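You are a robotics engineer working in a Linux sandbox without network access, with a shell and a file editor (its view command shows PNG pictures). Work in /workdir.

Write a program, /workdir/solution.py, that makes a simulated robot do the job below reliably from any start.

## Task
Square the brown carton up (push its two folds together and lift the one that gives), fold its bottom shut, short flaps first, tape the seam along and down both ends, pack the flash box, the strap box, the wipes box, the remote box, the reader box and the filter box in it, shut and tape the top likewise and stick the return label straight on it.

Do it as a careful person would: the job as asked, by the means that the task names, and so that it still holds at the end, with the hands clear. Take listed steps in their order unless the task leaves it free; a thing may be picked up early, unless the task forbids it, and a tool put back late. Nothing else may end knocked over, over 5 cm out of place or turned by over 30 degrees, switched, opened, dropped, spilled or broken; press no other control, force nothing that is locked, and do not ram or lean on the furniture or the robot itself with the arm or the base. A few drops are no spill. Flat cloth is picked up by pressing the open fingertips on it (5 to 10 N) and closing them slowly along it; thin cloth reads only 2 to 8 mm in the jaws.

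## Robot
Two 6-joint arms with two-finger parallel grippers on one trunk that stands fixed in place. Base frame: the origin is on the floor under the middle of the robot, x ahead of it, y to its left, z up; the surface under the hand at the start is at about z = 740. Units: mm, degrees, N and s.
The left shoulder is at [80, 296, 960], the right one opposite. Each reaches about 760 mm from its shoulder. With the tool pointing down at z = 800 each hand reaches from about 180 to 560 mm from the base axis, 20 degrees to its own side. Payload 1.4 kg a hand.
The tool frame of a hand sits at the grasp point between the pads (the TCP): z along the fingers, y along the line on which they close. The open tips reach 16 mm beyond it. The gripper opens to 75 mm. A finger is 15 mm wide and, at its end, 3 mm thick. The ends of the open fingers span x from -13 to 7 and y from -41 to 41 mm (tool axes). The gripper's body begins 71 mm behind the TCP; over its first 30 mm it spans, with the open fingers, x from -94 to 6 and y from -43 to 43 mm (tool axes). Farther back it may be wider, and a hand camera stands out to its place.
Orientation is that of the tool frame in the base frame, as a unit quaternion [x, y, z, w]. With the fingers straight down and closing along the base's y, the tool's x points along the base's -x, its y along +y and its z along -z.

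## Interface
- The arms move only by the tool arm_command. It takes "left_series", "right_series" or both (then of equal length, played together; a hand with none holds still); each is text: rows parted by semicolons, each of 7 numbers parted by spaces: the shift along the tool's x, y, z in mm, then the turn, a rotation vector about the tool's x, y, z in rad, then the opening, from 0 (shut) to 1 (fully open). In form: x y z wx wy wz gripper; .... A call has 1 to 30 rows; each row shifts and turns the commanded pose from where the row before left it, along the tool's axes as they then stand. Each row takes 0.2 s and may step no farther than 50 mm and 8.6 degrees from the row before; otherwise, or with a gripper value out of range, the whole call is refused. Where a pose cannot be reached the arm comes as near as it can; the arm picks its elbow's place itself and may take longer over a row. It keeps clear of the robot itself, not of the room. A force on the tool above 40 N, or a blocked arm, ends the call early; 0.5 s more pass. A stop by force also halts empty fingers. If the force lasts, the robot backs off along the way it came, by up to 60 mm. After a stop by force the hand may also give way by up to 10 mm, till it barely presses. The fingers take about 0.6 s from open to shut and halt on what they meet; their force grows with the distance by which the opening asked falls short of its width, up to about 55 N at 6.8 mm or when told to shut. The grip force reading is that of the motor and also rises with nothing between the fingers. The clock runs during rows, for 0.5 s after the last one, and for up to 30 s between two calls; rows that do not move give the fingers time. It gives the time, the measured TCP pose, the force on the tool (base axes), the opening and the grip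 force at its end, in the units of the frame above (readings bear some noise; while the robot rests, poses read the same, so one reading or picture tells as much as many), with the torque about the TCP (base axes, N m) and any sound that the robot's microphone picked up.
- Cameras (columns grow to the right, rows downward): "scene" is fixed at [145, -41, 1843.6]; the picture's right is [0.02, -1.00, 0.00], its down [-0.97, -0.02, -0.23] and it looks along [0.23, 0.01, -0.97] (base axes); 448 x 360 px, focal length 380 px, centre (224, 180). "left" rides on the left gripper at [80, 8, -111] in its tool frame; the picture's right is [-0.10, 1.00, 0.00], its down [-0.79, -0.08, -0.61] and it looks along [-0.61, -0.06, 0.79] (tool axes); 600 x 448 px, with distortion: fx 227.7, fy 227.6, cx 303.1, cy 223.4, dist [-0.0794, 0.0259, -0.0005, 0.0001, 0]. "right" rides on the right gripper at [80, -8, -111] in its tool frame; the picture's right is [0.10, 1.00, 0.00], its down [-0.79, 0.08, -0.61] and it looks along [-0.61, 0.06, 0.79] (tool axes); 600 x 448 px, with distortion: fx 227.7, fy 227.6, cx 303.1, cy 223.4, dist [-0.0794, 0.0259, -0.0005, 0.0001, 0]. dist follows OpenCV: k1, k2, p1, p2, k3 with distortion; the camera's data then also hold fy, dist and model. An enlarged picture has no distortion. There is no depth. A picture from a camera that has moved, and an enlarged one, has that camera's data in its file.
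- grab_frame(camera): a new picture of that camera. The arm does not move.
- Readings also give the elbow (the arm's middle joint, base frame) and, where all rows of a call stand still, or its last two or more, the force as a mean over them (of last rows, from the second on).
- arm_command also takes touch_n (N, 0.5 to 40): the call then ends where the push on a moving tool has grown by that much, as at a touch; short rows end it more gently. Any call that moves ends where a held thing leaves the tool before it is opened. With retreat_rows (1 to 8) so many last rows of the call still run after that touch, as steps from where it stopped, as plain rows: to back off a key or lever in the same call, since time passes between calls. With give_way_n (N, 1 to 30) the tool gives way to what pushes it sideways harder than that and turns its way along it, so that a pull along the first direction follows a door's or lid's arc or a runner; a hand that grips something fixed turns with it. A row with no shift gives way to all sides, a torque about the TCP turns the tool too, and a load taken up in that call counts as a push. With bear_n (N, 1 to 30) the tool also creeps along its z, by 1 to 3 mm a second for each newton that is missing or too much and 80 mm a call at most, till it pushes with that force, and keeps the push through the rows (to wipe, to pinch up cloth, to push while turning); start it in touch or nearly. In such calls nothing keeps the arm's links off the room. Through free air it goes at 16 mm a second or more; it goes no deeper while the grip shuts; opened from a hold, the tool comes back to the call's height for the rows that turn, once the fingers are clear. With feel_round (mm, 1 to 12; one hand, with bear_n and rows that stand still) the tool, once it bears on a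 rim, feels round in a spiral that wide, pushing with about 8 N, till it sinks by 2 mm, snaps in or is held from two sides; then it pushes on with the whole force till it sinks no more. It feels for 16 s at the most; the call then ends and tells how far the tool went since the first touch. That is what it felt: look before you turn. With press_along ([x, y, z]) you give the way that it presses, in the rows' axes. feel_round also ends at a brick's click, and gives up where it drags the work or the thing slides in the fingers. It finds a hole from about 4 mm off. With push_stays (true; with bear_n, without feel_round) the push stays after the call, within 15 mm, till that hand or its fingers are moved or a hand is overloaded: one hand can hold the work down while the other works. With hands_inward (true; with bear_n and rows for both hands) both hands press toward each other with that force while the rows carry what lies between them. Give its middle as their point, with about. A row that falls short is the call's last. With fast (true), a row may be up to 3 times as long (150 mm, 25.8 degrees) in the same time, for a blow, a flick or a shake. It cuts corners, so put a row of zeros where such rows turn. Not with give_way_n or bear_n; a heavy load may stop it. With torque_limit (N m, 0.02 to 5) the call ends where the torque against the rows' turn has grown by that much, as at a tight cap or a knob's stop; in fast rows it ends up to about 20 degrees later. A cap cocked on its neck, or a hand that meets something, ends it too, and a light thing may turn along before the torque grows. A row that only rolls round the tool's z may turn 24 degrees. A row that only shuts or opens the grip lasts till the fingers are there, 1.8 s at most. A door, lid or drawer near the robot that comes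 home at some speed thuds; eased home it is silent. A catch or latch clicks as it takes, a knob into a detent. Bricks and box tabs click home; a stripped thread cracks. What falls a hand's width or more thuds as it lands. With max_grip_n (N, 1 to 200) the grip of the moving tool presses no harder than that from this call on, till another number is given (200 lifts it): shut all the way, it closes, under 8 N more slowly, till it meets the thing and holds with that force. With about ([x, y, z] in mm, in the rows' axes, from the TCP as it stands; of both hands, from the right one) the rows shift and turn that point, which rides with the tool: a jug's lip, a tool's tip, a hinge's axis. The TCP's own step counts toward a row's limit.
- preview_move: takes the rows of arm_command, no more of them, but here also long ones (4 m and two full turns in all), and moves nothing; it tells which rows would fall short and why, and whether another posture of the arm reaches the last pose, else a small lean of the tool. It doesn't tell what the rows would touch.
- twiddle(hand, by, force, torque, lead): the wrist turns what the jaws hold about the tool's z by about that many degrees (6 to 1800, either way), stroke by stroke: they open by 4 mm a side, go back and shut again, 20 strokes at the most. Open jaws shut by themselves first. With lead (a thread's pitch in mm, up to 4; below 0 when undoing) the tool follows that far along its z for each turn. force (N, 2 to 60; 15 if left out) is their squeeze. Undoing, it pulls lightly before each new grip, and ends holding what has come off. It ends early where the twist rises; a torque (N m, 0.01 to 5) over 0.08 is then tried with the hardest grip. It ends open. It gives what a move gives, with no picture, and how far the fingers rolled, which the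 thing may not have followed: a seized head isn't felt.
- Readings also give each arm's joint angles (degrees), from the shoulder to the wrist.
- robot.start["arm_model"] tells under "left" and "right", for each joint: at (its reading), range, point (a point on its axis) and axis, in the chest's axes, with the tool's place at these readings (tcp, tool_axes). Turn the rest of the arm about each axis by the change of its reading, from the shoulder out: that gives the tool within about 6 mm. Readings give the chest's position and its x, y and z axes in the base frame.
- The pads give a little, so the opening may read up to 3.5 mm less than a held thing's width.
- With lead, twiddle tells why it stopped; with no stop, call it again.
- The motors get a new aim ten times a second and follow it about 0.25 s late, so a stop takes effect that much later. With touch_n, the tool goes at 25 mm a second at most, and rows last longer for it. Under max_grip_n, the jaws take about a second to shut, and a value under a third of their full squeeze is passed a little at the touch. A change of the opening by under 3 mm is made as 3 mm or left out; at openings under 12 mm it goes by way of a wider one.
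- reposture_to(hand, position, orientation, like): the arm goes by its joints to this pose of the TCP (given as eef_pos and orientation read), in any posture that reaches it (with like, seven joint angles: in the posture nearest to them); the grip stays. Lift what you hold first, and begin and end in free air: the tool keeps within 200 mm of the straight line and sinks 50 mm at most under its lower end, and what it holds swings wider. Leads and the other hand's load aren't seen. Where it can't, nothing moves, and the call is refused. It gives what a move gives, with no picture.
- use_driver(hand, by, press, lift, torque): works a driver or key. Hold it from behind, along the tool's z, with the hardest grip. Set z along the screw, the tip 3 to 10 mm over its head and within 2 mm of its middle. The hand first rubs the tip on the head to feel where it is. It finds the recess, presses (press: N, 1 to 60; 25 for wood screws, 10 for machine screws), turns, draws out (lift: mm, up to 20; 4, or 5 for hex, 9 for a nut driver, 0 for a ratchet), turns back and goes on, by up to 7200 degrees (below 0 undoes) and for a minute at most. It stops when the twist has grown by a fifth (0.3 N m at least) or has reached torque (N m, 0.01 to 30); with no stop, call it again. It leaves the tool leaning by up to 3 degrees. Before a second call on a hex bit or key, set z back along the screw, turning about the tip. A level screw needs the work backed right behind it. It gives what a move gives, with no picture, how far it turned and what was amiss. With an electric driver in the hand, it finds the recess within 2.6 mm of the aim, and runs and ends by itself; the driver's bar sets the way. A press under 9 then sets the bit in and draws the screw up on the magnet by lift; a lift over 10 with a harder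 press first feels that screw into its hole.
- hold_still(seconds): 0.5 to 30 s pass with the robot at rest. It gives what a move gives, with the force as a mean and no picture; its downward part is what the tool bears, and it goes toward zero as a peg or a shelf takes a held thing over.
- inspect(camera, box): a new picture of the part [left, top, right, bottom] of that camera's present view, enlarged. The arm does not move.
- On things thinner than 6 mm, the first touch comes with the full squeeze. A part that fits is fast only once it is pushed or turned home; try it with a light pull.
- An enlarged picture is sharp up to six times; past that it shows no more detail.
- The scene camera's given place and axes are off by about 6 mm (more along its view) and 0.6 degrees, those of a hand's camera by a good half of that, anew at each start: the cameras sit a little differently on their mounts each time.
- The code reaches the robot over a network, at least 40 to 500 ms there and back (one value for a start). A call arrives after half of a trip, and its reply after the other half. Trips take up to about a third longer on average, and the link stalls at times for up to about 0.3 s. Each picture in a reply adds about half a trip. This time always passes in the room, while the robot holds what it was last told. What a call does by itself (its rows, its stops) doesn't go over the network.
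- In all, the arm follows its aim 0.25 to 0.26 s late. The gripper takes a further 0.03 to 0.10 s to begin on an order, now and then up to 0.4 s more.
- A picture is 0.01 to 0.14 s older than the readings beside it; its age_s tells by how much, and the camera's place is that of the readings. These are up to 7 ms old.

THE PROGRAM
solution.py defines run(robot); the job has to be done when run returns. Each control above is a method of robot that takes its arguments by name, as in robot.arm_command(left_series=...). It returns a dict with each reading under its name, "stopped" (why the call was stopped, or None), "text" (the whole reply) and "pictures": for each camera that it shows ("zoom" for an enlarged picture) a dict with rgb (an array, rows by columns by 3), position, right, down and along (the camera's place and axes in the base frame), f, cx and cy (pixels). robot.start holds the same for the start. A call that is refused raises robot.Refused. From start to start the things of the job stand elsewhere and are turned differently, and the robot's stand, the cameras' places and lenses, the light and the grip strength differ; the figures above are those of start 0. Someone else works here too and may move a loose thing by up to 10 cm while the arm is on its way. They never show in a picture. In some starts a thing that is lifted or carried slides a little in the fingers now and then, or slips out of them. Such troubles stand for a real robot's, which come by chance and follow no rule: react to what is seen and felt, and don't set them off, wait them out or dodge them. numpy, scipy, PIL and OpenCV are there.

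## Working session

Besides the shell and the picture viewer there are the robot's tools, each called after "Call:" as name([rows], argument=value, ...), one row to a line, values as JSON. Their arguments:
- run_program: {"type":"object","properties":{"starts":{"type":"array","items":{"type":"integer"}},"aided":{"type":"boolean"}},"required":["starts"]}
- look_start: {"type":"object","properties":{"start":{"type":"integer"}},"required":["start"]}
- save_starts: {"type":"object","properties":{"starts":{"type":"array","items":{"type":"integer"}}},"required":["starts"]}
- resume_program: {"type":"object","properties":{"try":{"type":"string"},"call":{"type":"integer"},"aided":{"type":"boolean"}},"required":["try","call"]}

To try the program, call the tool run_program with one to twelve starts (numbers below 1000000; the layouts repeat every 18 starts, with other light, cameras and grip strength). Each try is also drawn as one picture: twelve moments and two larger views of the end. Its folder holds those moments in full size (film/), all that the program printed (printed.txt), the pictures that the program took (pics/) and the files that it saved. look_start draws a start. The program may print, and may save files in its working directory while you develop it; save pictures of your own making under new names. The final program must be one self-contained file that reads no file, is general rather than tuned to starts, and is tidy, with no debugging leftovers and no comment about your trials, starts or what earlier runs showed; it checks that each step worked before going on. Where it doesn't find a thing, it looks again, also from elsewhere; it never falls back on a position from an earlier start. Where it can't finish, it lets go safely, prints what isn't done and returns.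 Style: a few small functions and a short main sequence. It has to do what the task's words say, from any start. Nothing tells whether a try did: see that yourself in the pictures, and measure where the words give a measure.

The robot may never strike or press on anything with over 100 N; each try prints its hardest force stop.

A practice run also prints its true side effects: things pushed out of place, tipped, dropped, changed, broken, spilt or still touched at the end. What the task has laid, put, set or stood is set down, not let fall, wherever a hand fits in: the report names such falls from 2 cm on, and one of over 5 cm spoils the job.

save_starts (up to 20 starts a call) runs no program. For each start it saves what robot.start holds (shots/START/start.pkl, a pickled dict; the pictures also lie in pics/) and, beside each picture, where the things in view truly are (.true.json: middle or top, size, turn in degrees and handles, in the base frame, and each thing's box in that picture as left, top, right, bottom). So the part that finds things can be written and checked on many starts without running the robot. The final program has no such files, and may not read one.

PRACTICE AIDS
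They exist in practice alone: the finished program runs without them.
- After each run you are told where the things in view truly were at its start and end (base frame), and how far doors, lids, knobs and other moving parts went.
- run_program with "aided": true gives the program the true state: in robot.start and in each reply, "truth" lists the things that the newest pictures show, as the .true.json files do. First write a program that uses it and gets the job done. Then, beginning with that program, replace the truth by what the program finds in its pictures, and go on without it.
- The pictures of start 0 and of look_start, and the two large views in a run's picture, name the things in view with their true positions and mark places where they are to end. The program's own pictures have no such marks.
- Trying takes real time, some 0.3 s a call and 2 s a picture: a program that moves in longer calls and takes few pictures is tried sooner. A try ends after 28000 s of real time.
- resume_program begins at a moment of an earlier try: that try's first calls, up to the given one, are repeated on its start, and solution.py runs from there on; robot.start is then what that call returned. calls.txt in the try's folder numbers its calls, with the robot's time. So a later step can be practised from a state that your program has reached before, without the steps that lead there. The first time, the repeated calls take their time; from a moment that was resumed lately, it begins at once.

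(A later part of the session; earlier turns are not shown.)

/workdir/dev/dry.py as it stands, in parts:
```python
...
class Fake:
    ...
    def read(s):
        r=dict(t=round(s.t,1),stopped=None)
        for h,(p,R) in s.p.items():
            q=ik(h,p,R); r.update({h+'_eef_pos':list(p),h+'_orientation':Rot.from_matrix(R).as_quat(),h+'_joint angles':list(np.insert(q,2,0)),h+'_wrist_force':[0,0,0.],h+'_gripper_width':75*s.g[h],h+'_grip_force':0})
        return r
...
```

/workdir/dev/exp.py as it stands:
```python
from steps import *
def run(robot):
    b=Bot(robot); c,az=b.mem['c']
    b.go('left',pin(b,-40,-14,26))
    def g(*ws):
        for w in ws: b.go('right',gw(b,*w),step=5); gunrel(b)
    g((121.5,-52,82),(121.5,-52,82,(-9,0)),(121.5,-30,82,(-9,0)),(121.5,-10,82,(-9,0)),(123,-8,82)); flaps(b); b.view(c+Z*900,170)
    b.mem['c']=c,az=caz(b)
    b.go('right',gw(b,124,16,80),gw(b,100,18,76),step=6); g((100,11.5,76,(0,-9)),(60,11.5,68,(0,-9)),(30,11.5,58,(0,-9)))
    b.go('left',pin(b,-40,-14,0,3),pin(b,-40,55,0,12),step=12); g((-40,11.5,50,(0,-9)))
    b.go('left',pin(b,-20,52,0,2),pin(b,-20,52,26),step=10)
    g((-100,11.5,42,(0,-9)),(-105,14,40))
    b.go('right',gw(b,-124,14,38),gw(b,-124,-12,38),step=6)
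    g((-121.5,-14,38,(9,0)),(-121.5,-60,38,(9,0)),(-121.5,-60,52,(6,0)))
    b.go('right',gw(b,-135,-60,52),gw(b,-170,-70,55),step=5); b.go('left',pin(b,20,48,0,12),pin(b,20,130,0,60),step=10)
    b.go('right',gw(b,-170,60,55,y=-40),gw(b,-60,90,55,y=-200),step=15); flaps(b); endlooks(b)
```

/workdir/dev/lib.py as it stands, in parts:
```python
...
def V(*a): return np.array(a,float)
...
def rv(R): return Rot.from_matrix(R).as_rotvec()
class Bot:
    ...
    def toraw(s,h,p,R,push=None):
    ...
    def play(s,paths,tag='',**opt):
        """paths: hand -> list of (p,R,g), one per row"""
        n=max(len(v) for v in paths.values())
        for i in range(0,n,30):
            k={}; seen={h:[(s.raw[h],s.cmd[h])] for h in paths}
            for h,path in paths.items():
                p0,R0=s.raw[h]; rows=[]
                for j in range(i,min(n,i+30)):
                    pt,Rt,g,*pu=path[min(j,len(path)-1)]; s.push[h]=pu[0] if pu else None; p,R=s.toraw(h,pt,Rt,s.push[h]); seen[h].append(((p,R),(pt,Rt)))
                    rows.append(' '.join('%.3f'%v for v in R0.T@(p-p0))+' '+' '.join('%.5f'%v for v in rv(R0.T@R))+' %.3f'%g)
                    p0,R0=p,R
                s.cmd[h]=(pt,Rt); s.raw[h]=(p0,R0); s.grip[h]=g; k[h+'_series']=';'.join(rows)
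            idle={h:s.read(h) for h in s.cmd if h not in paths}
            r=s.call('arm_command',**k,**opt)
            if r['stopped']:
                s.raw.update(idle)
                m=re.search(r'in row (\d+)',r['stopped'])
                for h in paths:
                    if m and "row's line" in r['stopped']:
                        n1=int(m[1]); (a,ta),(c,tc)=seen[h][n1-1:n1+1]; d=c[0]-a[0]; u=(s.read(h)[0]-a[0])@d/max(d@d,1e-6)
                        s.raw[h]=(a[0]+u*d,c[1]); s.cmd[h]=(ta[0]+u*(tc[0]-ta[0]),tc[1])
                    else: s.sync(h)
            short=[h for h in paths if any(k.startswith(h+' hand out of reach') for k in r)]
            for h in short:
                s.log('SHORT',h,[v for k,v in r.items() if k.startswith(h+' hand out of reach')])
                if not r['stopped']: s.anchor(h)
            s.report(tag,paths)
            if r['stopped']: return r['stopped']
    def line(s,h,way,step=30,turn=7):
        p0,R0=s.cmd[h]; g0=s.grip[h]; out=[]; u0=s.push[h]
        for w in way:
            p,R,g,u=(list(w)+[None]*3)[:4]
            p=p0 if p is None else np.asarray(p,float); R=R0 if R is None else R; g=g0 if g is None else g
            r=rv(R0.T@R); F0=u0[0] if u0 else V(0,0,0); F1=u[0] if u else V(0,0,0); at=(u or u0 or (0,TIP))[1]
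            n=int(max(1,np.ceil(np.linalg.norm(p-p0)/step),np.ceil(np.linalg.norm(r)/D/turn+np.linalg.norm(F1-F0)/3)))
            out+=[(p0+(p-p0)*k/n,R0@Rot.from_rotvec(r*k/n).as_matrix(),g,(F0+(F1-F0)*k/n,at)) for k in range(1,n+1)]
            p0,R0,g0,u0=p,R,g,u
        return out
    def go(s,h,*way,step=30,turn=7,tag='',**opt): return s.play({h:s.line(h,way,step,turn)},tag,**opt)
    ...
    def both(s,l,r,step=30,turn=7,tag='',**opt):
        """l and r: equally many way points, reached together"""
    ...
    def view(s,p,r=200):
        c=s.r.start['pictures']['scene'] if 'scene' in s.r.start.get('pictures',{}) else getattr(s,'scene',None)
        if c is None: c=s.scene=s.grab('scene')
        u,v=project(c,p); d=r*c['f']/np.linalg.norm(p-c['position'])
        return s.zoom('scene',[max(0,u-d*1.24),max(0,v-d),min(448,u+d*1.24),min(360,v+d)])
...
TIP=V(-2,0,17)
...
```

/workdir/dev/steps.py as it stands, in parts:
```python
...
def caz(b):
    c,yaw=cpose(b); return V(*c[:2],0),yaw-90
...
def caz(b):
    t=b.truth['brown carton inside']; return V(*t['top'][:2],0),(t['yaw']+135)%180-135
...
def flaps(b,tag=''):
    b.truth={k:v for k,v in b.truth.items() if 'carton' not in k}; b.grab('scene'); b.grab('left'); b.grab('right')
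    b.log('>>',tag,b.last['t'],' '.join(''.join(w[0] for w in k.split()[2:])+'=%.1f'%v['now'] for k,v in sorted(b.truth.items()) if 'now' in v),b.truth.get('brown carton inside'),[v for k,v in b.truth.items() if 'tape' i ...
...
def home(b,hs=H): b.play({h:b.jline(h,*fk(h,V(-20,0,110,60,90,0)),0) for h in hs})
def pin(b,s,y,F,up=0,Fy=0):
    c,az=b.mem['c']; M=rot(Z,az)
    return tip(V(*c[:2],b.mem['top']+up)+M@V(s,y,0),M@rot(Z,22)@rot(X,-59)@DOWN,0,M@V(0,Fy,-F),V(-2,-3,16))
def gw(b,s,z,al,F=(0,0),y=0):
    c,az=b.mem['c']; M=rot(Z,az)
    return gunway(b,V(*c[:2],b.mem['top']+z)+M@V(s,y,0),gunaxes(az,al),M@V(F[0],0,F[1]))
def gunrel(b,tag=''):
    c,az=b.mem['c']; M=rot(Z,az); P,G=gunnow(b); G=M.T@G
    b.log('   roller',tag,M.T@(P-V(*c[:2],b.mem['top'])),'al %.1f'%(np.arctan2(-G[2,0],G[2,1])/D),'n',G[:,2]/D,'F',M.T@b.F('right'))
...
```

Call:
resume_program(try="064_start0", call=122, aided=true)

```text
start 0: the program ran to its end; ended at 228 s after 3 calls; force stops 0; side effects: rt carton front bottom is still touched; rt gun is still touched; rt carton back bottom is still touched; picture: runs/070_start0/film.png
truly, at the start (base frame, mm): brown carton middle [400.0, 5.0, 742.0], turned -90.0 degrees; flash box middle [530.0, 314.0, 764.0], turned -90.0 degrees; brown carton inside top [355.0, 5.0, 818.0], turned -90.0 degrees; strap box middle [530.0, 224.0, 760.0], turned -90.0 degrees; wipes box middle [325.0, 314.0, 758.0], turned -90.0 degrees; remote box middle [317.0, 224.0, 757.0], turned -90.0 degrees; reader box middle [420.0, 224.0, 755.0], turned -90.0 degrees; filter box middle [425.0, 314.0, 754.0], turned -90.0 degrees; return label middle [474.0, -510.0, 815.0], turned -90.0 degrees; brown carton front bottom flap middle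 [311.0, 5.0, 742.0], turned to 0.0 degrees (shut 90.0, open 0.0); brown carton left bottom flap middle [315.0, 40.0, 748.0], turned to 0.0 degrees (shut 90.0, open 0.0); brown carton back bottom flap middle [311.0, -145.0, 751.0], turned to 0.0 degrees (shut 90.0, open 0.0); brown carton left wall middle [400.0, 40.0, 748.0], turned to 2.0 degrees (shut 90.0, open 0.0); brown carton back wall middle [400.0, -145.0, 751.0], turned to 178.0 degrees (shut 90.0, open 0.0); loan tray middle [425.0, 270.0, 746.0], turned -90.0 degrees; brown carton front top flap middle [489.0, 5.0, 742.0], turned to 0.0 degrees (shut 90.0, open 0.0)
truly, at the end (base frame, mm): brown carton middle [423.0, -59.0, 866.0], turned -18.0 degrees; flash box middle [530.0, 314.0, 764.0], turned -90.0 degrees; brown carton inside top [446.0, 14.0, 911.0], turned -18.0 degrees; wipes box middle [325.0, 314.0, 758.0], turned -90.0 degrees; remote box middle [317.0, 224.0, 757.0], turned -90.0 degrees; reader box middle [420.0, 224.0, 755.0], turned -90.0 degrees; filter box middle [425.0, 314.0, 754.0], turned -90.0 degrees; return label middle [474.0, -510.0, 815.0], turned -90.0 degrees; brown carton left bottom flap middle [376.0, 36.0, 911.0], turned to 92.9 degrees (shut 90.0, open 0.0); brown carton front bottom flap middle [435.0, -23.0, 917.0], turned to 90.5 degrees (shut 90.0, open 0.0); brown carton back bottom flap middle [458.0, 51.0, 919.0], turned to 87.2 degrees (shut 90.0, open 0.0); red tape gun middle [588.0, -53.0, 1015.0], turned -28.0 degrees; brown carton left wall middle [340.0, 48.0, 866.0], turned to 90.0 degrees (shut 90.0, open 0.0); brown carton back wall middle [470.0, 87.0, 866.0], turned to 90.0 degrees (shut 90.0, open 0.0); brown carton right bottom flap middle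 [517.0, -9.0, 911.0], turned to 92.9 degrees (shut 90.0, open 0.0); brown carton left top flap middle [340.0, 48.0, 781.0], turned to 0.0 degrees (shut 90.0, open 0.0)
truly, parts that move: brown carton front bottom flap turns from 90 (shut) to 0 (open) degrees: 0 at the start, 0 to 90.5 on the way, 90.5 at the end; brown carton left bottom flap turns from 90 (shut) to 0 (open) degrees: 0 at the start, 0 to 92.9 on the way, 92.9 at the end; brown carton back bottom flap turns from 90 (shut) to 0 (open) degrees: 0 at the start, 0 to 87.2 on the way, 87.2 at the end; brown carton left wall turns from 90 (shut) to 0 (open) degrees: 2 at the start, 2 to 90.3 on the way, 90 at the end; brown carton back wall turns from 90 (shut) to 0 (open) degrees: 178 at the start, 89.7 to 178 on the way, 90 at the end; brown carton front top flap turns from 90 (shut) to 0 (open) degrees: 0 at the start, 0 to 0 on the way, 0 at the end; brown carton right bottom flap turns from 90 (shut) to 0 (open) degrees: 90 at the start, 90 to 92.9 on the way, 92.9 at the end; brown carton left top flap turns from 90 (shut) to 0 (open) degrees: 0 at the start, 0 to 0 on the way, 0 at the end
```

```bash
cd /workdir; tools/s 60; tools/pm.py -s 1.1 -k scenez,leftz -c 3
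```

```text
/workdir/runs/070_start0
resumed from /workdir/runs/064_start0/state.pk 122
 roller [128.1 4.2 -50.9] al 81.6 n [-0.1 -57.3 -0.4] F [1.9 0.6 -3.3]
~^^^^^^^^^^^^^^^^^^^^^^^^^
 File "/workdir/dev/lib.py", line 112, in go
 def go(s,h,*way,step=30,turn=7,tag='',**opt): return s.play({h:s.line(h,way,step,turn)},tag,**opt)
 ~~~~~~^^^^^^^^^^^^^^^^^^^^^^^^^^^^^^^^^^^^^^^
 File "/workdir/dev/lib.py", line 87, in play
 r=s.call('arm_command',**k,**opt)
 File "/workdir/dev/lib.py", line 46, in call
 r=getattr(s.r,name)(**k); s.n+=1
 ~~~~~~~~~~~~^^
Refused: row 1 steps farther than a row can; nothing movedTraceback (most recent call last):
  File "/workdir/tools/pm.py", line 24, in <module>
    W=max(i.width for i in ims)
ValueError: max() iterable argument is empty
```

View /workdir/pics/m.png

```text
The path /workdir/pics/m.png does not exist. Please provide a valid path.
```

```bash
cd /workdir/dev; python3 - <<'E'
s=open('lib.py').read()
a=s.index("        n=max(len(v) for v in paths.values())\n        for i in range(0,n,30):")
s=s.replace("        n=max(len(v) for v in paths.values())\n        for i in range(0,n,30):","        paths=s.finer(paths); n=max(len(v) for v in paths.values())\n        for i in range(0,n,30):")
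s=s.replace("    def line(s,h,way","""    def finer(s,paths):
        n=max(len(v) for v in paths.values()); out={h:[] for h in paths}
        last={h:(*s.cmd[h],s.grip[h],s.push[h] or (V(0,0,0),TIP)) for h in paths}; raw=dict(s.raw)
        for j in range(n):
            new={}; m=1
            for h,path in paths.items():
                p,R,g,*pu=path[min(j,len(path)-1)]; u=pu[0] if pu else (V(0,0,0),last[h][3][1]); new[h]=(p,R,g,u); r=s.toraw(h,p,R,u)
                m=max(m,np.linalg.norm(r[0]-raw[h][0])/46,np.linalg.norm(rv(raw[h][1].T@r[1]))/D/8); raw[h]=r
            m=int(np.ceil(m))
            for h in paths:
                (p0,R0,_,u0),(p,R,g,u)=last[h],new[h]
                out[h]+=[(p0+(p-p0)*k/m,R0@Rot.from_rotvec(rv(R0.T@R)*k/m).as_matrix(),g,(u0[0]+(u[0]-u0[0])*k/m,u[1])) for k in range(1,m+1)]
            last=new
        return out
    def line(s,h,way""",1)
open('lib.py','w').write(s)
E
python3 dry.py 64 122
```

```text
#154 t=274.2 j l tip[ 583.6  -24.2 1020.9] e[ 0. -0.  0.] r[-0. -0.  0.] F[0. 0. 0.] w0.0 q[  16   59   32   55   16 -100]  
```

Call:
resume_program(try="064_start0", call=122, aided=true)

```text
start 0: the program ran to its end; ended at 297 s after 34 calls; force stops 0; side effects: rt gun is still touched; picture: runs/071_start0/film.png
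truly, at the start (base frame, mm): brown carton middle [400.0, 5.0, 742.0], turned -90.0 degrees; flash box middle [530.0, 314.0, 764.0], turned -90.0 degrees; brown carton inside top [355.0, 5.0, 818.0], turned -90.0 degrees; strap box middle [530.0, 224.0, 760.0], turned -90.0 degrees; wipes box middle [325.0, 314.0, 758.0], turned -90.0 degrees; remote box middle [317.0, 224.0, 757.0], turned -90.0 degrees; reader box middle [420.0, 224.0, 755.0], turned -90.0 degrees; filter box middle [425.0, 314.0, 754.0], turned -90.0 degrees; return label middle [474.0, -510.0, 815.0], turned -90.0 degrees; brown carton front bottom flap middle [311.0, 5.0, 742.0], turned to 0.0 degrees (shut 90.0, open 0.0); brown carton left bottom flap middle [315.0, 40.0, 748.0], turned to 0.0 degrees (shut 90.0, open 0.0); brown carton back bottom flap middle [311.0, -145.0, 751.0], turned to 0.0 degrees (shut 90.0, open 0.0); brown carton left wall middle [400.0, 40.0, 748.0], turned to 2.0 degrees (shut 90.0, open 0.0); brown carton back wall middle [400.0, -145.0, 751.0], turned to 178.0 degrees (shut 90.0, open 0.0); loan tray middle [425.0, 270.0, 746.0], turned -90.0 degrees; brown carton front top flap middle [489.0, 5.0, 742.0], turned to 0.0 degrees (shut 90.0, open 0.0)
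truly, at the end (base frame, mm): brown carton middle [427.0, 2.0, 866.0], turned -22.0 degrees; flash box middle [532.0, 322.0, 764.0], turned -92.0 degrees; brown carton inside top [456.0, 74.0, 911.0], turned -22.0 degrees; strap box middle [529.0, 232.0, 760.0], turned -92.0 degrees; wipes box middle [327.0, 326.0, 758.0], turned -91.0 degrees; remote box middle [317.0, 237.0, 757.0], turned -91.0 degrees; reader box middle [420.0, 235.0, 755.0], turned -91.0 degrees; filter box middle [427.0, 325.0, 754.0], turned -91.0 degrees; return label middle [474.0, -510.0, 815.0], turned -90.0 degrees; red tape gun middle [278.0, -160.0, 1147.0], turned -39.0 degrees; brown carton right bottom flap middle [528.0, 47.0, 914.0], turned to 88.7 degrees (shut 90.0, open 0.0); brown carton right wall middle [563.0, 31.0, 866.0], turned to 87.4 degrees (shut 90.0, open 0.0); brown carton front bottom flap middle [439.0, 31.0, 940.0], turned to 53.4 degrees (shut 90.0, open 0.0); brown carton back bottom flap middle [480.0, 117.0, 943.0], turned to 47.5 degrees (shut 90.0, open 0.0); brown carton back wall middle [490.0, 143.0, 866.0], turned to 92.6 degrees (shut 90.0, open 0.0); brown carton left bottom flap middle [389.0, 98.0, 914.0], turned to 88.8 degrees (shut 90.0, open 0.0)
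truly, parts that move: brown carton front bottom flap turns from 90 (shut) to 0 (open) degrees: 0 at the start, 0 to 91.2 on the way, 53.4 at the end; brown carton left bottom flap turns from 90 (shut) to 0 (open) degrees: 0 at the start, 0 to 102.6 on the way, 88.8 at the end; brown carton back bottom flap turns from 90 (shut) to 0 (open) degrees: 0 at the start, 0 to 90.9 on the way, 47.5 at the end; brown carton left wall turns from 90 (shut) to 0 (open) degrees: 2 at the start, 2 to 91 on the way, 87.5 at the end; brown carton back wall turns from 90 (shut) to 0 (open) degrees: 178 at the start, 89 to 178 on the way, 92.6 at the end; brown carton front top flap turns from 90 (shut) to 0 (open) degrees: 0 at the start, 0 to 0 on the way, 0 at the end; brown carton right bottom flap turns from 90 (shut) to 0 (open) degrees: 90 at the start, 88.5 to 102.9 on the way, 88.7 at the end; brown carton left top flap turns from 90 (shut) to 0 (open) degrees: 0 at the start, 0 to 0 on the way, 0 at the end
```

```bash
cd /workdir; tools/s 60; tools/pm.py -s 1.1 -k scenez,leftz -c 3
```

```text
/workdir/runs/071_start0
resumed from /workdir/runs/064_start0/state.pk 122
 roller [128.1 4.2 -50.9] al 81.6 n [-0.1 -57.3 -0.4] F [1.9 0.6 -3.3]
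 roller [114.7 4.4 -52.8] al 83.0 n [1.8 -57.3 -0.3] F [6.6 -0.9 -5.]
 roller [113.8 4.1 -34.9] al 83.4 n [1.8 -57.3 -0.] F [8.9 -1.3 -5.7]
 roller [113.9 3.9 -16.4] al 83.4 n [1.6 -57.3 -0.] F [8.6 -0.3 -5.6]
 roller [128.5 1.7 -7.2] al 81.5 n [0.3 -57.3 -0.2] F [-1.9 -1.7 -6.]
>> 234.7 bbf=87.3 bw=90.0 fbf=90.6 lbf=93.8 ltf=0.0 lw=90.0 rbf=93.9 : [446.0, 13.0, 911.0], 'yaw': -18.0} []
 roller [97.4 -1.5 7.6] al 77.7 n [-0.5 -57.3 0.7] F [0.8 0.4 6.7]
 roller [73. -7.2 7.8] al 67.6 n [-2. -57.3 0.9] F [1.5 -1.7 4.5]
 roller [39.6 -7.3 8.6] al 58.2 n [-1.9 -57.3 0.9] F [0.8 0.1 5.5]
 roller [-33.6 -0.9 10.4] al 50.1 n [-0.7 -57.3 0.2] F [0.2 0.1 6.2]
 roller [-94.9 -0.4 12.1] al 42.5 n [-0.8 -57.3 -0.3] F [-1.1 0.7 5.5]
 roller [-106.3 4.6 18.2] al 41.3 n [-0. -57.3 -1.4] F [0.4 -1.1 -4.6]
 roller [-61.2 -33. 19.2] al 31.4 n [-9.2 -56.5 -1.4] F [1.8 -1.3 -4.7]
 roller [-47. -36.1 5.4] al 27.3 n [-11.6 -56. -3.6] F [-1.8 -0.8 1.9]
 roller [-41. -16.1 4.7] al 40.7 n [-10.2 -56.1 -5.3] F [-1.6 -1.8 1.6]
>> 287.4 bbf=42.8 bw=92.6 fbf=53.4 lbf=88.8 rbf=88.6 rw=87.4 : [452.0, 76.0, 911.0], 'yaw': -20.0} []
look -0.3562546834391639
/workdir/runs/071_start0 (1593, 396) 3
```

View /workdir/pics/m.png

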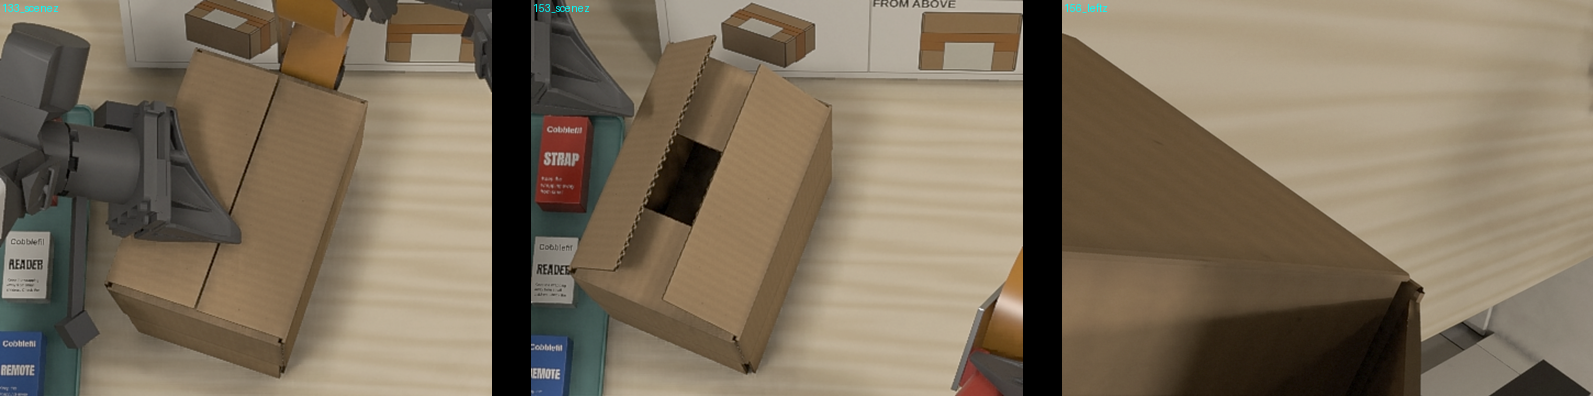

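```bash
cd /workdir/dev; sed -i 's/def pin(b,s,y,F,up=0,Fy=0)/def pin(b,s,y,F,up=0,Fy=0,Fs=0)/; s/M@V(0,Fy,-F),V(-2,-3,16)/M@V(Fs,Fy,-F),V(-2,-3,16)/' steps.py; cat > exp.py <<'E'
from steps import *
def run(robot):
    b=Bot(robot); c,az=b.mem['c']
    def g(*ws):
        for w in ws: b.go('right',gw(b,*w),step=5); gunrel(b)
    g((121.5,-52,82)); b.both([pin(b,-40,-14,12,Fs=5)],[gw(b,121.5,-52,82,(-9,0))],step=5); gunrel(b); flaps(b)
    g((121.5,-30,82,(-9,0)),(121.5,-10,82,(-9,0))); b.both([pin(b,-40,-14,12)],[gw(b,123,-8,82)],step=5); flaps(b)
    b.mem['c']=c,az=caz(b)
    b.go('right',gw(b,124,16,80),gw(b,100,18,76),step=6); g((100,11.5,76,(0,-7)),(60,11.5,68,(0,-7)),(30,11.5,58,(0,-7))); flaps(b)
E
python3 dry.py 64 122
```

```text
#137 t=240.2  r tip[ 405.1   42.2 1070.6] e[ -9.3  -4.1 -33.4] r[-2.7  7.6 -0.4] F[0. 0. 0.] w0.0 q[ 37  -4 117  -4  63 -32]  
```

Call:
resume_program(try="064_start0", call=122, aided=true)

```text
start 0: the program ran to its end; ended at 247 s after 18 calls; force stops 0; side effects: rt carton front bottom is still touched; rt gun is still touched; rt carton back bottom is still touched; picture: runs/072_start0/film.png
truly, at the start (base frame, mm): brown carton middle [400.0, 5.0, 742.0], turned -90.0 degrees; flash box middle [530.0, 314.0, 764.0], turned -90.0 degrees; brown carton inside top [355.0, 5.0, 818.0], turned -90.0 degrees; strap box middle [530.0, 224.0, 760.0], turned -90.0 degrees; wipes box middle [325.0, 314.0, 758.0], turned -90.0 degrees; remote box middle [317.0, 224.0, 757.0], turned -90.0 degrees; reader box middle [420.0, 224.0, 755.0], turned -90.0 degrees; filter box middle [425.0, 314.0, 754.0], turned -90.0 degrees; return label middle [474.0, -510.0, 815.0], turned -90.0 degrees; brown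 carton front bottom flap middle [311.0, 5.0, 742.0], turned to 0.0 degrees (shut 90.0, open 0.0); brown carton left bottom flap middle [315.0, 40.0, 748.0], turned to 0.0 degrees (shut 90.0, open 0.0); brown carton back bottom flap middle [311.0, -145.0, 751.0], turned to 0.0 degrees (shut 90.0, open 0.0); brown carton left wall middle [400.0, 40.0, 748.0], turned to 2.0 degrees (shut 90.0, open 0.0); brown carton back wall middle [400.0, -145.0, 751.0], turned to 178.0 degrees (shut 90.0, open 0.0); loan tray middle [425.0, 270.0, 746.0], turned -90.0 degrees; brown carton front top flap middle [489.0, 5.0, 742.0], turned to 0.0 degrees (shut 90.0, open 0.0)
truly, at the end (base frame, mm): brown carton middle [417.0, -59.0, 866.0], turned -19.0 degrees; flash box middle [530.0, 314.0, 764.0], turned -90.0 degrees; wipes box middle [325.0, 314.0, 758.0], turned -90.0 degrees; remote box middle [317.0, 224.0, 757.0], turned -90.0 degrees; reader box middle [420.0, 224.0, 755.0], turned -90.0 degrees; filter box middle [425.0, 314.0, 754.0], turned -90.0 degrees; return label middle [474.0, -510.0, 815.0], turned -90.0 degrees; brown carton left bottom flap middle [373.0, 38.0, 913.0], turned to 90.1 degrees (shut 90.0, open 0.0); brown carton front bottom flap middle [430.0, -23.0, 917.0], turned to 90.3 degrees (shut 90.0, open 0.0); brown carton back bottom flap middle [456.0, 50.0, 919.0], turned to 86.5 degrees (shut 90.0, open 0.0); red tape gun middle [445.0, -4.0, 1076.0], turned -25.0 degrees; brown carton left wall middle [337.0, 51.0, 866.0], turned to 90.0 degrees (shut 90.0, open 0.0); brown carton back wall middle [468.0, 86.0, 866.0], turned to 90.0 degrees (shut 90.0, open 0.0); brown carton left top flap middle [337.0, 51.0, 781.0], turned to 0.0 degrees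 (shut 90.0, open 0.0); brown carton front top flap middle [418.0, -58.0, 778.0], turned to 2.3 degrees (shut 90.0, open 0.0); loan tray middle [425.0, 270.0, 746.0], turned -90.0 degrees
truly, parts that move: brown carton front bottom flap turns from 90 (shut) to 0 (open) degrees: 0 at the start, 0 to 90.3 on the way, 90.3 at the end; brown carton left bottom flap turns from 90 (shut) to 0 (open) degrees: 0 at the start, 0 to 90.1 on the way, 90.1 at the end; brown carton back bottom flap turns from 90 (shut) to 0 (open) degrees: 0 at the start, 0 to 90.3 on the way, 86.5 at the end; brown carton left wall turns from 90 (shut) to 0 (open) degrees: 2 at the start, 2 to 90.3 on the way, 90 at the end; brown carton back wall turns from 90 (shut) to 0 (open) degrees: 178 at the start, 89.7 to 178 on the way, 90 at the end; brown carton front top flap turns from 90 (shut) to 0 (open) degrees: 0 at the start, 0 to 2.3 on the way, 2.3 at the end; brown carton right bottom flap turns from 90 (shut) to 0 (open) degrees: 90 at the start, 90 to 90.1 on the way, 90.1 at the end; brown carton left top flap turns from 90 (shut) to 0 (open) degrees: 0 at the start, 0 to 0 on the way, 0 at the end
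```

```bash
cd /workdir; tools/s 60
```

```text
/workdir/runs/072_start0
resumed from /workdir/runs/064_start0/state.pk 122
 roller [127.9 2.7 -51.3] al 81.8 n [-0.1 -57.3 -0.4] F [1.6 -0.3 -3.6]
 roller [113.1 2.9 -51.7] al 83.6 n [1.4 -57.3 -0.3] F [9.9 1.3 -3.1]
>> 227.9 bbf=86.6 bw=90.0 fbf=90.3 lbf=90.0 ltf=0.0 lw=90.0 rbf=90.0 : [445.0, 15.0, 911.0], 'yaw': -19.0} []
 roller [111. 1.9 -36.6] al 84.2 n [1.4 -57.3 0.1] F [7.7 -1.1 -5.5]
 roller [111. 1.3 -16.8] al 84.3 n [1.6 -57.3 0.1] F [8.2 -1.3 -5.4]
>> 234.0 bbf=86.5 bw=90.0 fbf=90.3 lbf=90.0 ltf=0.0 lw=90.0 rbf=90.0 : [443.0, 13.0, 911.0], 'yaw': -19.0} []
 roller [99.8 0.6 9.2] al 77.0 n [-0.1 -57.3 0.2] F [-0.4 -0.4 2.2]
 roller [72.6 -6.7 10.1] al 67.7 n [-2. -57.3 0.7] F [1.4 -1.1 2.9]
 roller [42.6 -6.3 10.3] al 57.7 n [-1.9 -57.3 0.7] F [1.6 -0.4 2.8]
>> 246.4 bbf=86.5 bw=90.0 fbf=90.3 ftf=2.3 lbf=90.1 ltf=0.0 lw=90.0 None []
```

```bash
cd /workdir/dev; cat > exp.py <<'E'
from steps import *
def run(robot):
    b=Bot(robot); c,az=b.mem['c']
    at,M=b.mem['gun']; b.mem['gun']=(at+M@V(0,0,18),M)
    def g(*ws):
        for w in ws: b.go('right',gw(b,*w),step=5); gunrel(b)
    g((140,-52,82),(121.5,-52,82)); b.both([pin(b,-40,-14,12,Fs=5)],[gw(b,121.5,-52,82,(-9,0))],step=5); gunrel(b); flaps(b)
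    g((121.5,-30,82,(-9,0)),(121.5,-8,82,(-9,0))); b.both([pin(b,-40,-14,12)],[gw(b,123,-8,82)],step=5); flaps(b); b.view(c+Z*900,170)
    b.mem['c']=c,az=caz(b)
    b.go('right',gw(b,124,16,80),gw(b,100,18,76),step=6); g((100,11.5,76,(0,-7)),(60,11.5,68,(0,-7)),(30,11.5,58,(0,-7))); flaps(b)
E
python3 dry.py 64 122
```

```text
#140 t=241.0  r tip[ 411.6   60.2 1073.8] e[ -8.4  -3.2 -30.3] r[-2.3  7.  -0.3] F[0. 0. 0.] w0.0 q[ 39   0 114  -4  64 -31]  
```

Call:
resume_program(try="064_start0", call=122, aided=true)

```text
start 0: the program ran to its end; ended at 250 s after 21 calls; force stops 0; side effects: rt carton front bottom is still touched; rt gun is still touched; picture: runs/073_start0/film.png
truly, at the start (base frame, mm): brown carton middle [400.0, 5.0, 742.0], turned -90.0 degrees; flash box middle [530.0, 314.0, 764.0], turned -90.0 degrees; brown carton inside top [355.0, 5.0, 818.0], turned -90.0 degrees; strap box middle [530.0, 224.0, 760.0], turned -90.0 degrees; wipes box middle [325.0, 314.0, 758.0], turned -90.0 degrees; remote box middle [317.0, 224.0, 757.0], turned -90.0 degrees; reader box middle [420.0, 224.0, 755.0], turned -90.0 degrees; filter box middle [425.0, 314.0, 754.0], turned -90.0 degrees; return label middle [474.0, -510.0, 815.0], turned -90.0 degrees; brown carton front bottom flap middle [311.0, 5.0, 742.0], turned to 0.0 degrees (shut 90.0, open 0.0); brown carton left bottom flap middle [315.0, 40.0, 748.0], turned to 0.0 degrees (shut 90.0, open 0.0); brown carton back bottom flap middle [311.0, -145.0, 751.0], turned to 0.0 degrees (shut 90.0, open 0.0); brown carton left wall middle [400.0, 40.0, 748.0], turned to 2.0 degrees (shut 90.0, open 0.0); brown carton back wall middle [400.0, -145.0, 751.0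], turned to 178.0 degrees (shut 90.0, open 0.0); loan tray middle [425.0, 270.0, 746.0], turned -90.0 degrees; brown carton front top flap middle [489.0, 5.0, 742.0], turned to 0.0 degrees (shut 90.0, open 0.0)
truly, at the end (base frame, mm): brown carton middle [423.0, -59.0, 866.0], turned -18.0 degrees; flash box middle [530.0, 314.0, 764.0], turned -90.0 degrees; brown carton inside top [446.0, 14.0, 911.0], turned -18.0 degrees; strap box middle [530.0, 224.0, 760.0], turned -90.0 degrees; wipes box middle [325.0, 314.0, 758.0], turned -90.0 degrees; remote box middle [317.0, 224.0, 757.0], turned -90.0 degrees; reader box middle [420.0, 224.0, 755.0], turned -90.0 degrees; filter box middle [425.0, 314.0, 754.0], turned -90.0 degrees; return label middle [474.0, -510.0, 815.0], turned -90.0 degrees; brown carton left bottom flap middle [376.0, 37.0, 913.0], turned to 90.2 degrees (shut 90.0, open 0.0); brown carton front bottom flap middle [435.0, -22.0, 917.0], turned to 90.3 degrees (shut 90.0, open 0.0); brown carton back bottom flap middle [458.0, 51.0, 917.0], turned to 90.3 degrees (shut 90.0, open 0.0); red tape gun middle [450.0, 22.0, 1077.0], turned -20.0 degrees; brown carton left wall middle [340.0, 49.0, 866.0], turned to 90.1 degrees (shut 90.0, open 0.0); brown carton back wall middle [470.0, 88.0, 866.0], turned to 89.9 degrees (shut 90.0, open 0.0); brown carton right bottom flap middle [516.0, -8.0, 913.0], turned to 90.2 degrees (shut 90.0, open 0.0)
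truly, parts that move: brown carton front bottom flap turns from 90 (shut) to 0 (open) degrees: 0 at the start, 0 to 90.3 on the way, 90.3 at the end; brown carton left bottom flap turns from 90 (shut) to 0 (open) degrees: 0 at the start, 0 to 90.2 on the way, 90.2 at the end; brown carton back bottom flap turns from 90 (shut) to 0 (open) degrees: 0 at the start, 0 to 90.3 on the way, 90.3 at the end; brown carton left wall turns from 90 (shut) to 0 (open) degrees: 2 at the start, 2 to 90.3 on the way, 90.1 at the end; brown carton back wall turns from 90 (shut) to 0 (open) degrees: 178 at the start, 89.7 to 178 on the way, 89.9 at the end; brown carton front top flap turns from 90 (shut) to 0 (open) degrees: 0 at the start, 0 to 0 on the way, 0 at the end; brown carton right bottom flap turns from 90 (shut) to 0 (open) degrees: 90 at the start, 90 to 90.2 on the way, 90.2 at the end; brown carton left top flap turns from 90 (shut) to 0 (open) degrees: 0 at the start, 0 to 0 on the way, 0 at the end
```

```bash
cd /workdir; tools/s 60;  tools/pm.py -s 1.3 -k scenez
```

```text
/workdir/runs/073_start0
resumed from /workdir/runs/064_start0/state.pk 122
 roller [139.9 2.8 -47.9] al 82.1 n [0.6 -57.3 -0.6] F [-0.8 -1.6 -4.2]
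 roller [126.8 2.6 -50.7] al 81.9 n [0. -57.3 -0.] F [1.3 0.9 -2.6]
#125 t=229.2 l  {'heard': 'rip'}
#125 t=229.2 r  {'heard': 'rip'}
 roller [115.2 2.8 -52.1] al 83.4 n [0.8 -57.3 -0.] F [10.3 2. -4.6]
>> 229.2 bbf=86.3 bw=90.0 fbf=90.3 lbf=90.0 ltf=0.0 lw=90.0 rbf=90.0 : [447.0, 15.0, 911.0], 'yaw': -18.0} []
#129 t=231.8 r  {'heard': 'rip'}
 roller [114.2 1.3 -36.3] al 83.7 n [0.8 -57.3 0.5] F [9. 0.6 -5.4]
#130 t=233.6 r  {'heard': 'rip'}
 roller [113.9 2. -14.2] al 83.6 n [0.8 -57.3 0.3] F [7.1 -0.4 -5.7]
>> 235.6 bbf=86.2 bw=89.9 fbf=90.3 lbf=90.0 lw=90.1 rbf=90.0 rw=90.1 : [447.0, 14.0, 911.0], 'yaw': -18.0} []
#138 t=241.7 r  {'heard': 'rip'}
 roller [97.1 1.8 9.] al 77.1 n [0.2 -57.3 0.3] F [-1.4 -0.8 1.5]
#139 t=245.2 r  {'heard': 'rip, rip'}
 roller [65.2 1. 10.3] al 68.3 n [-0.5 -57.3 0.1] F [1.6 0.8 2.3]
#140 t=248.6 r  {'heard': 'rip, rip'}
 roller [33.3 2. 10.1] al 58.8 n [-0.2 -57.3 -0.2] F [2.1 -0.2 3.2]
>> 248.6 bbf=90.3 bw=89.9 fbf=90.3 lbf=90.2 lw=90.1 rbf=90.2 : [446.0, 14.0, 911.0], 'yaw': -18.0} []
/workdir/runs/073_start0 (582, 468) 1
```

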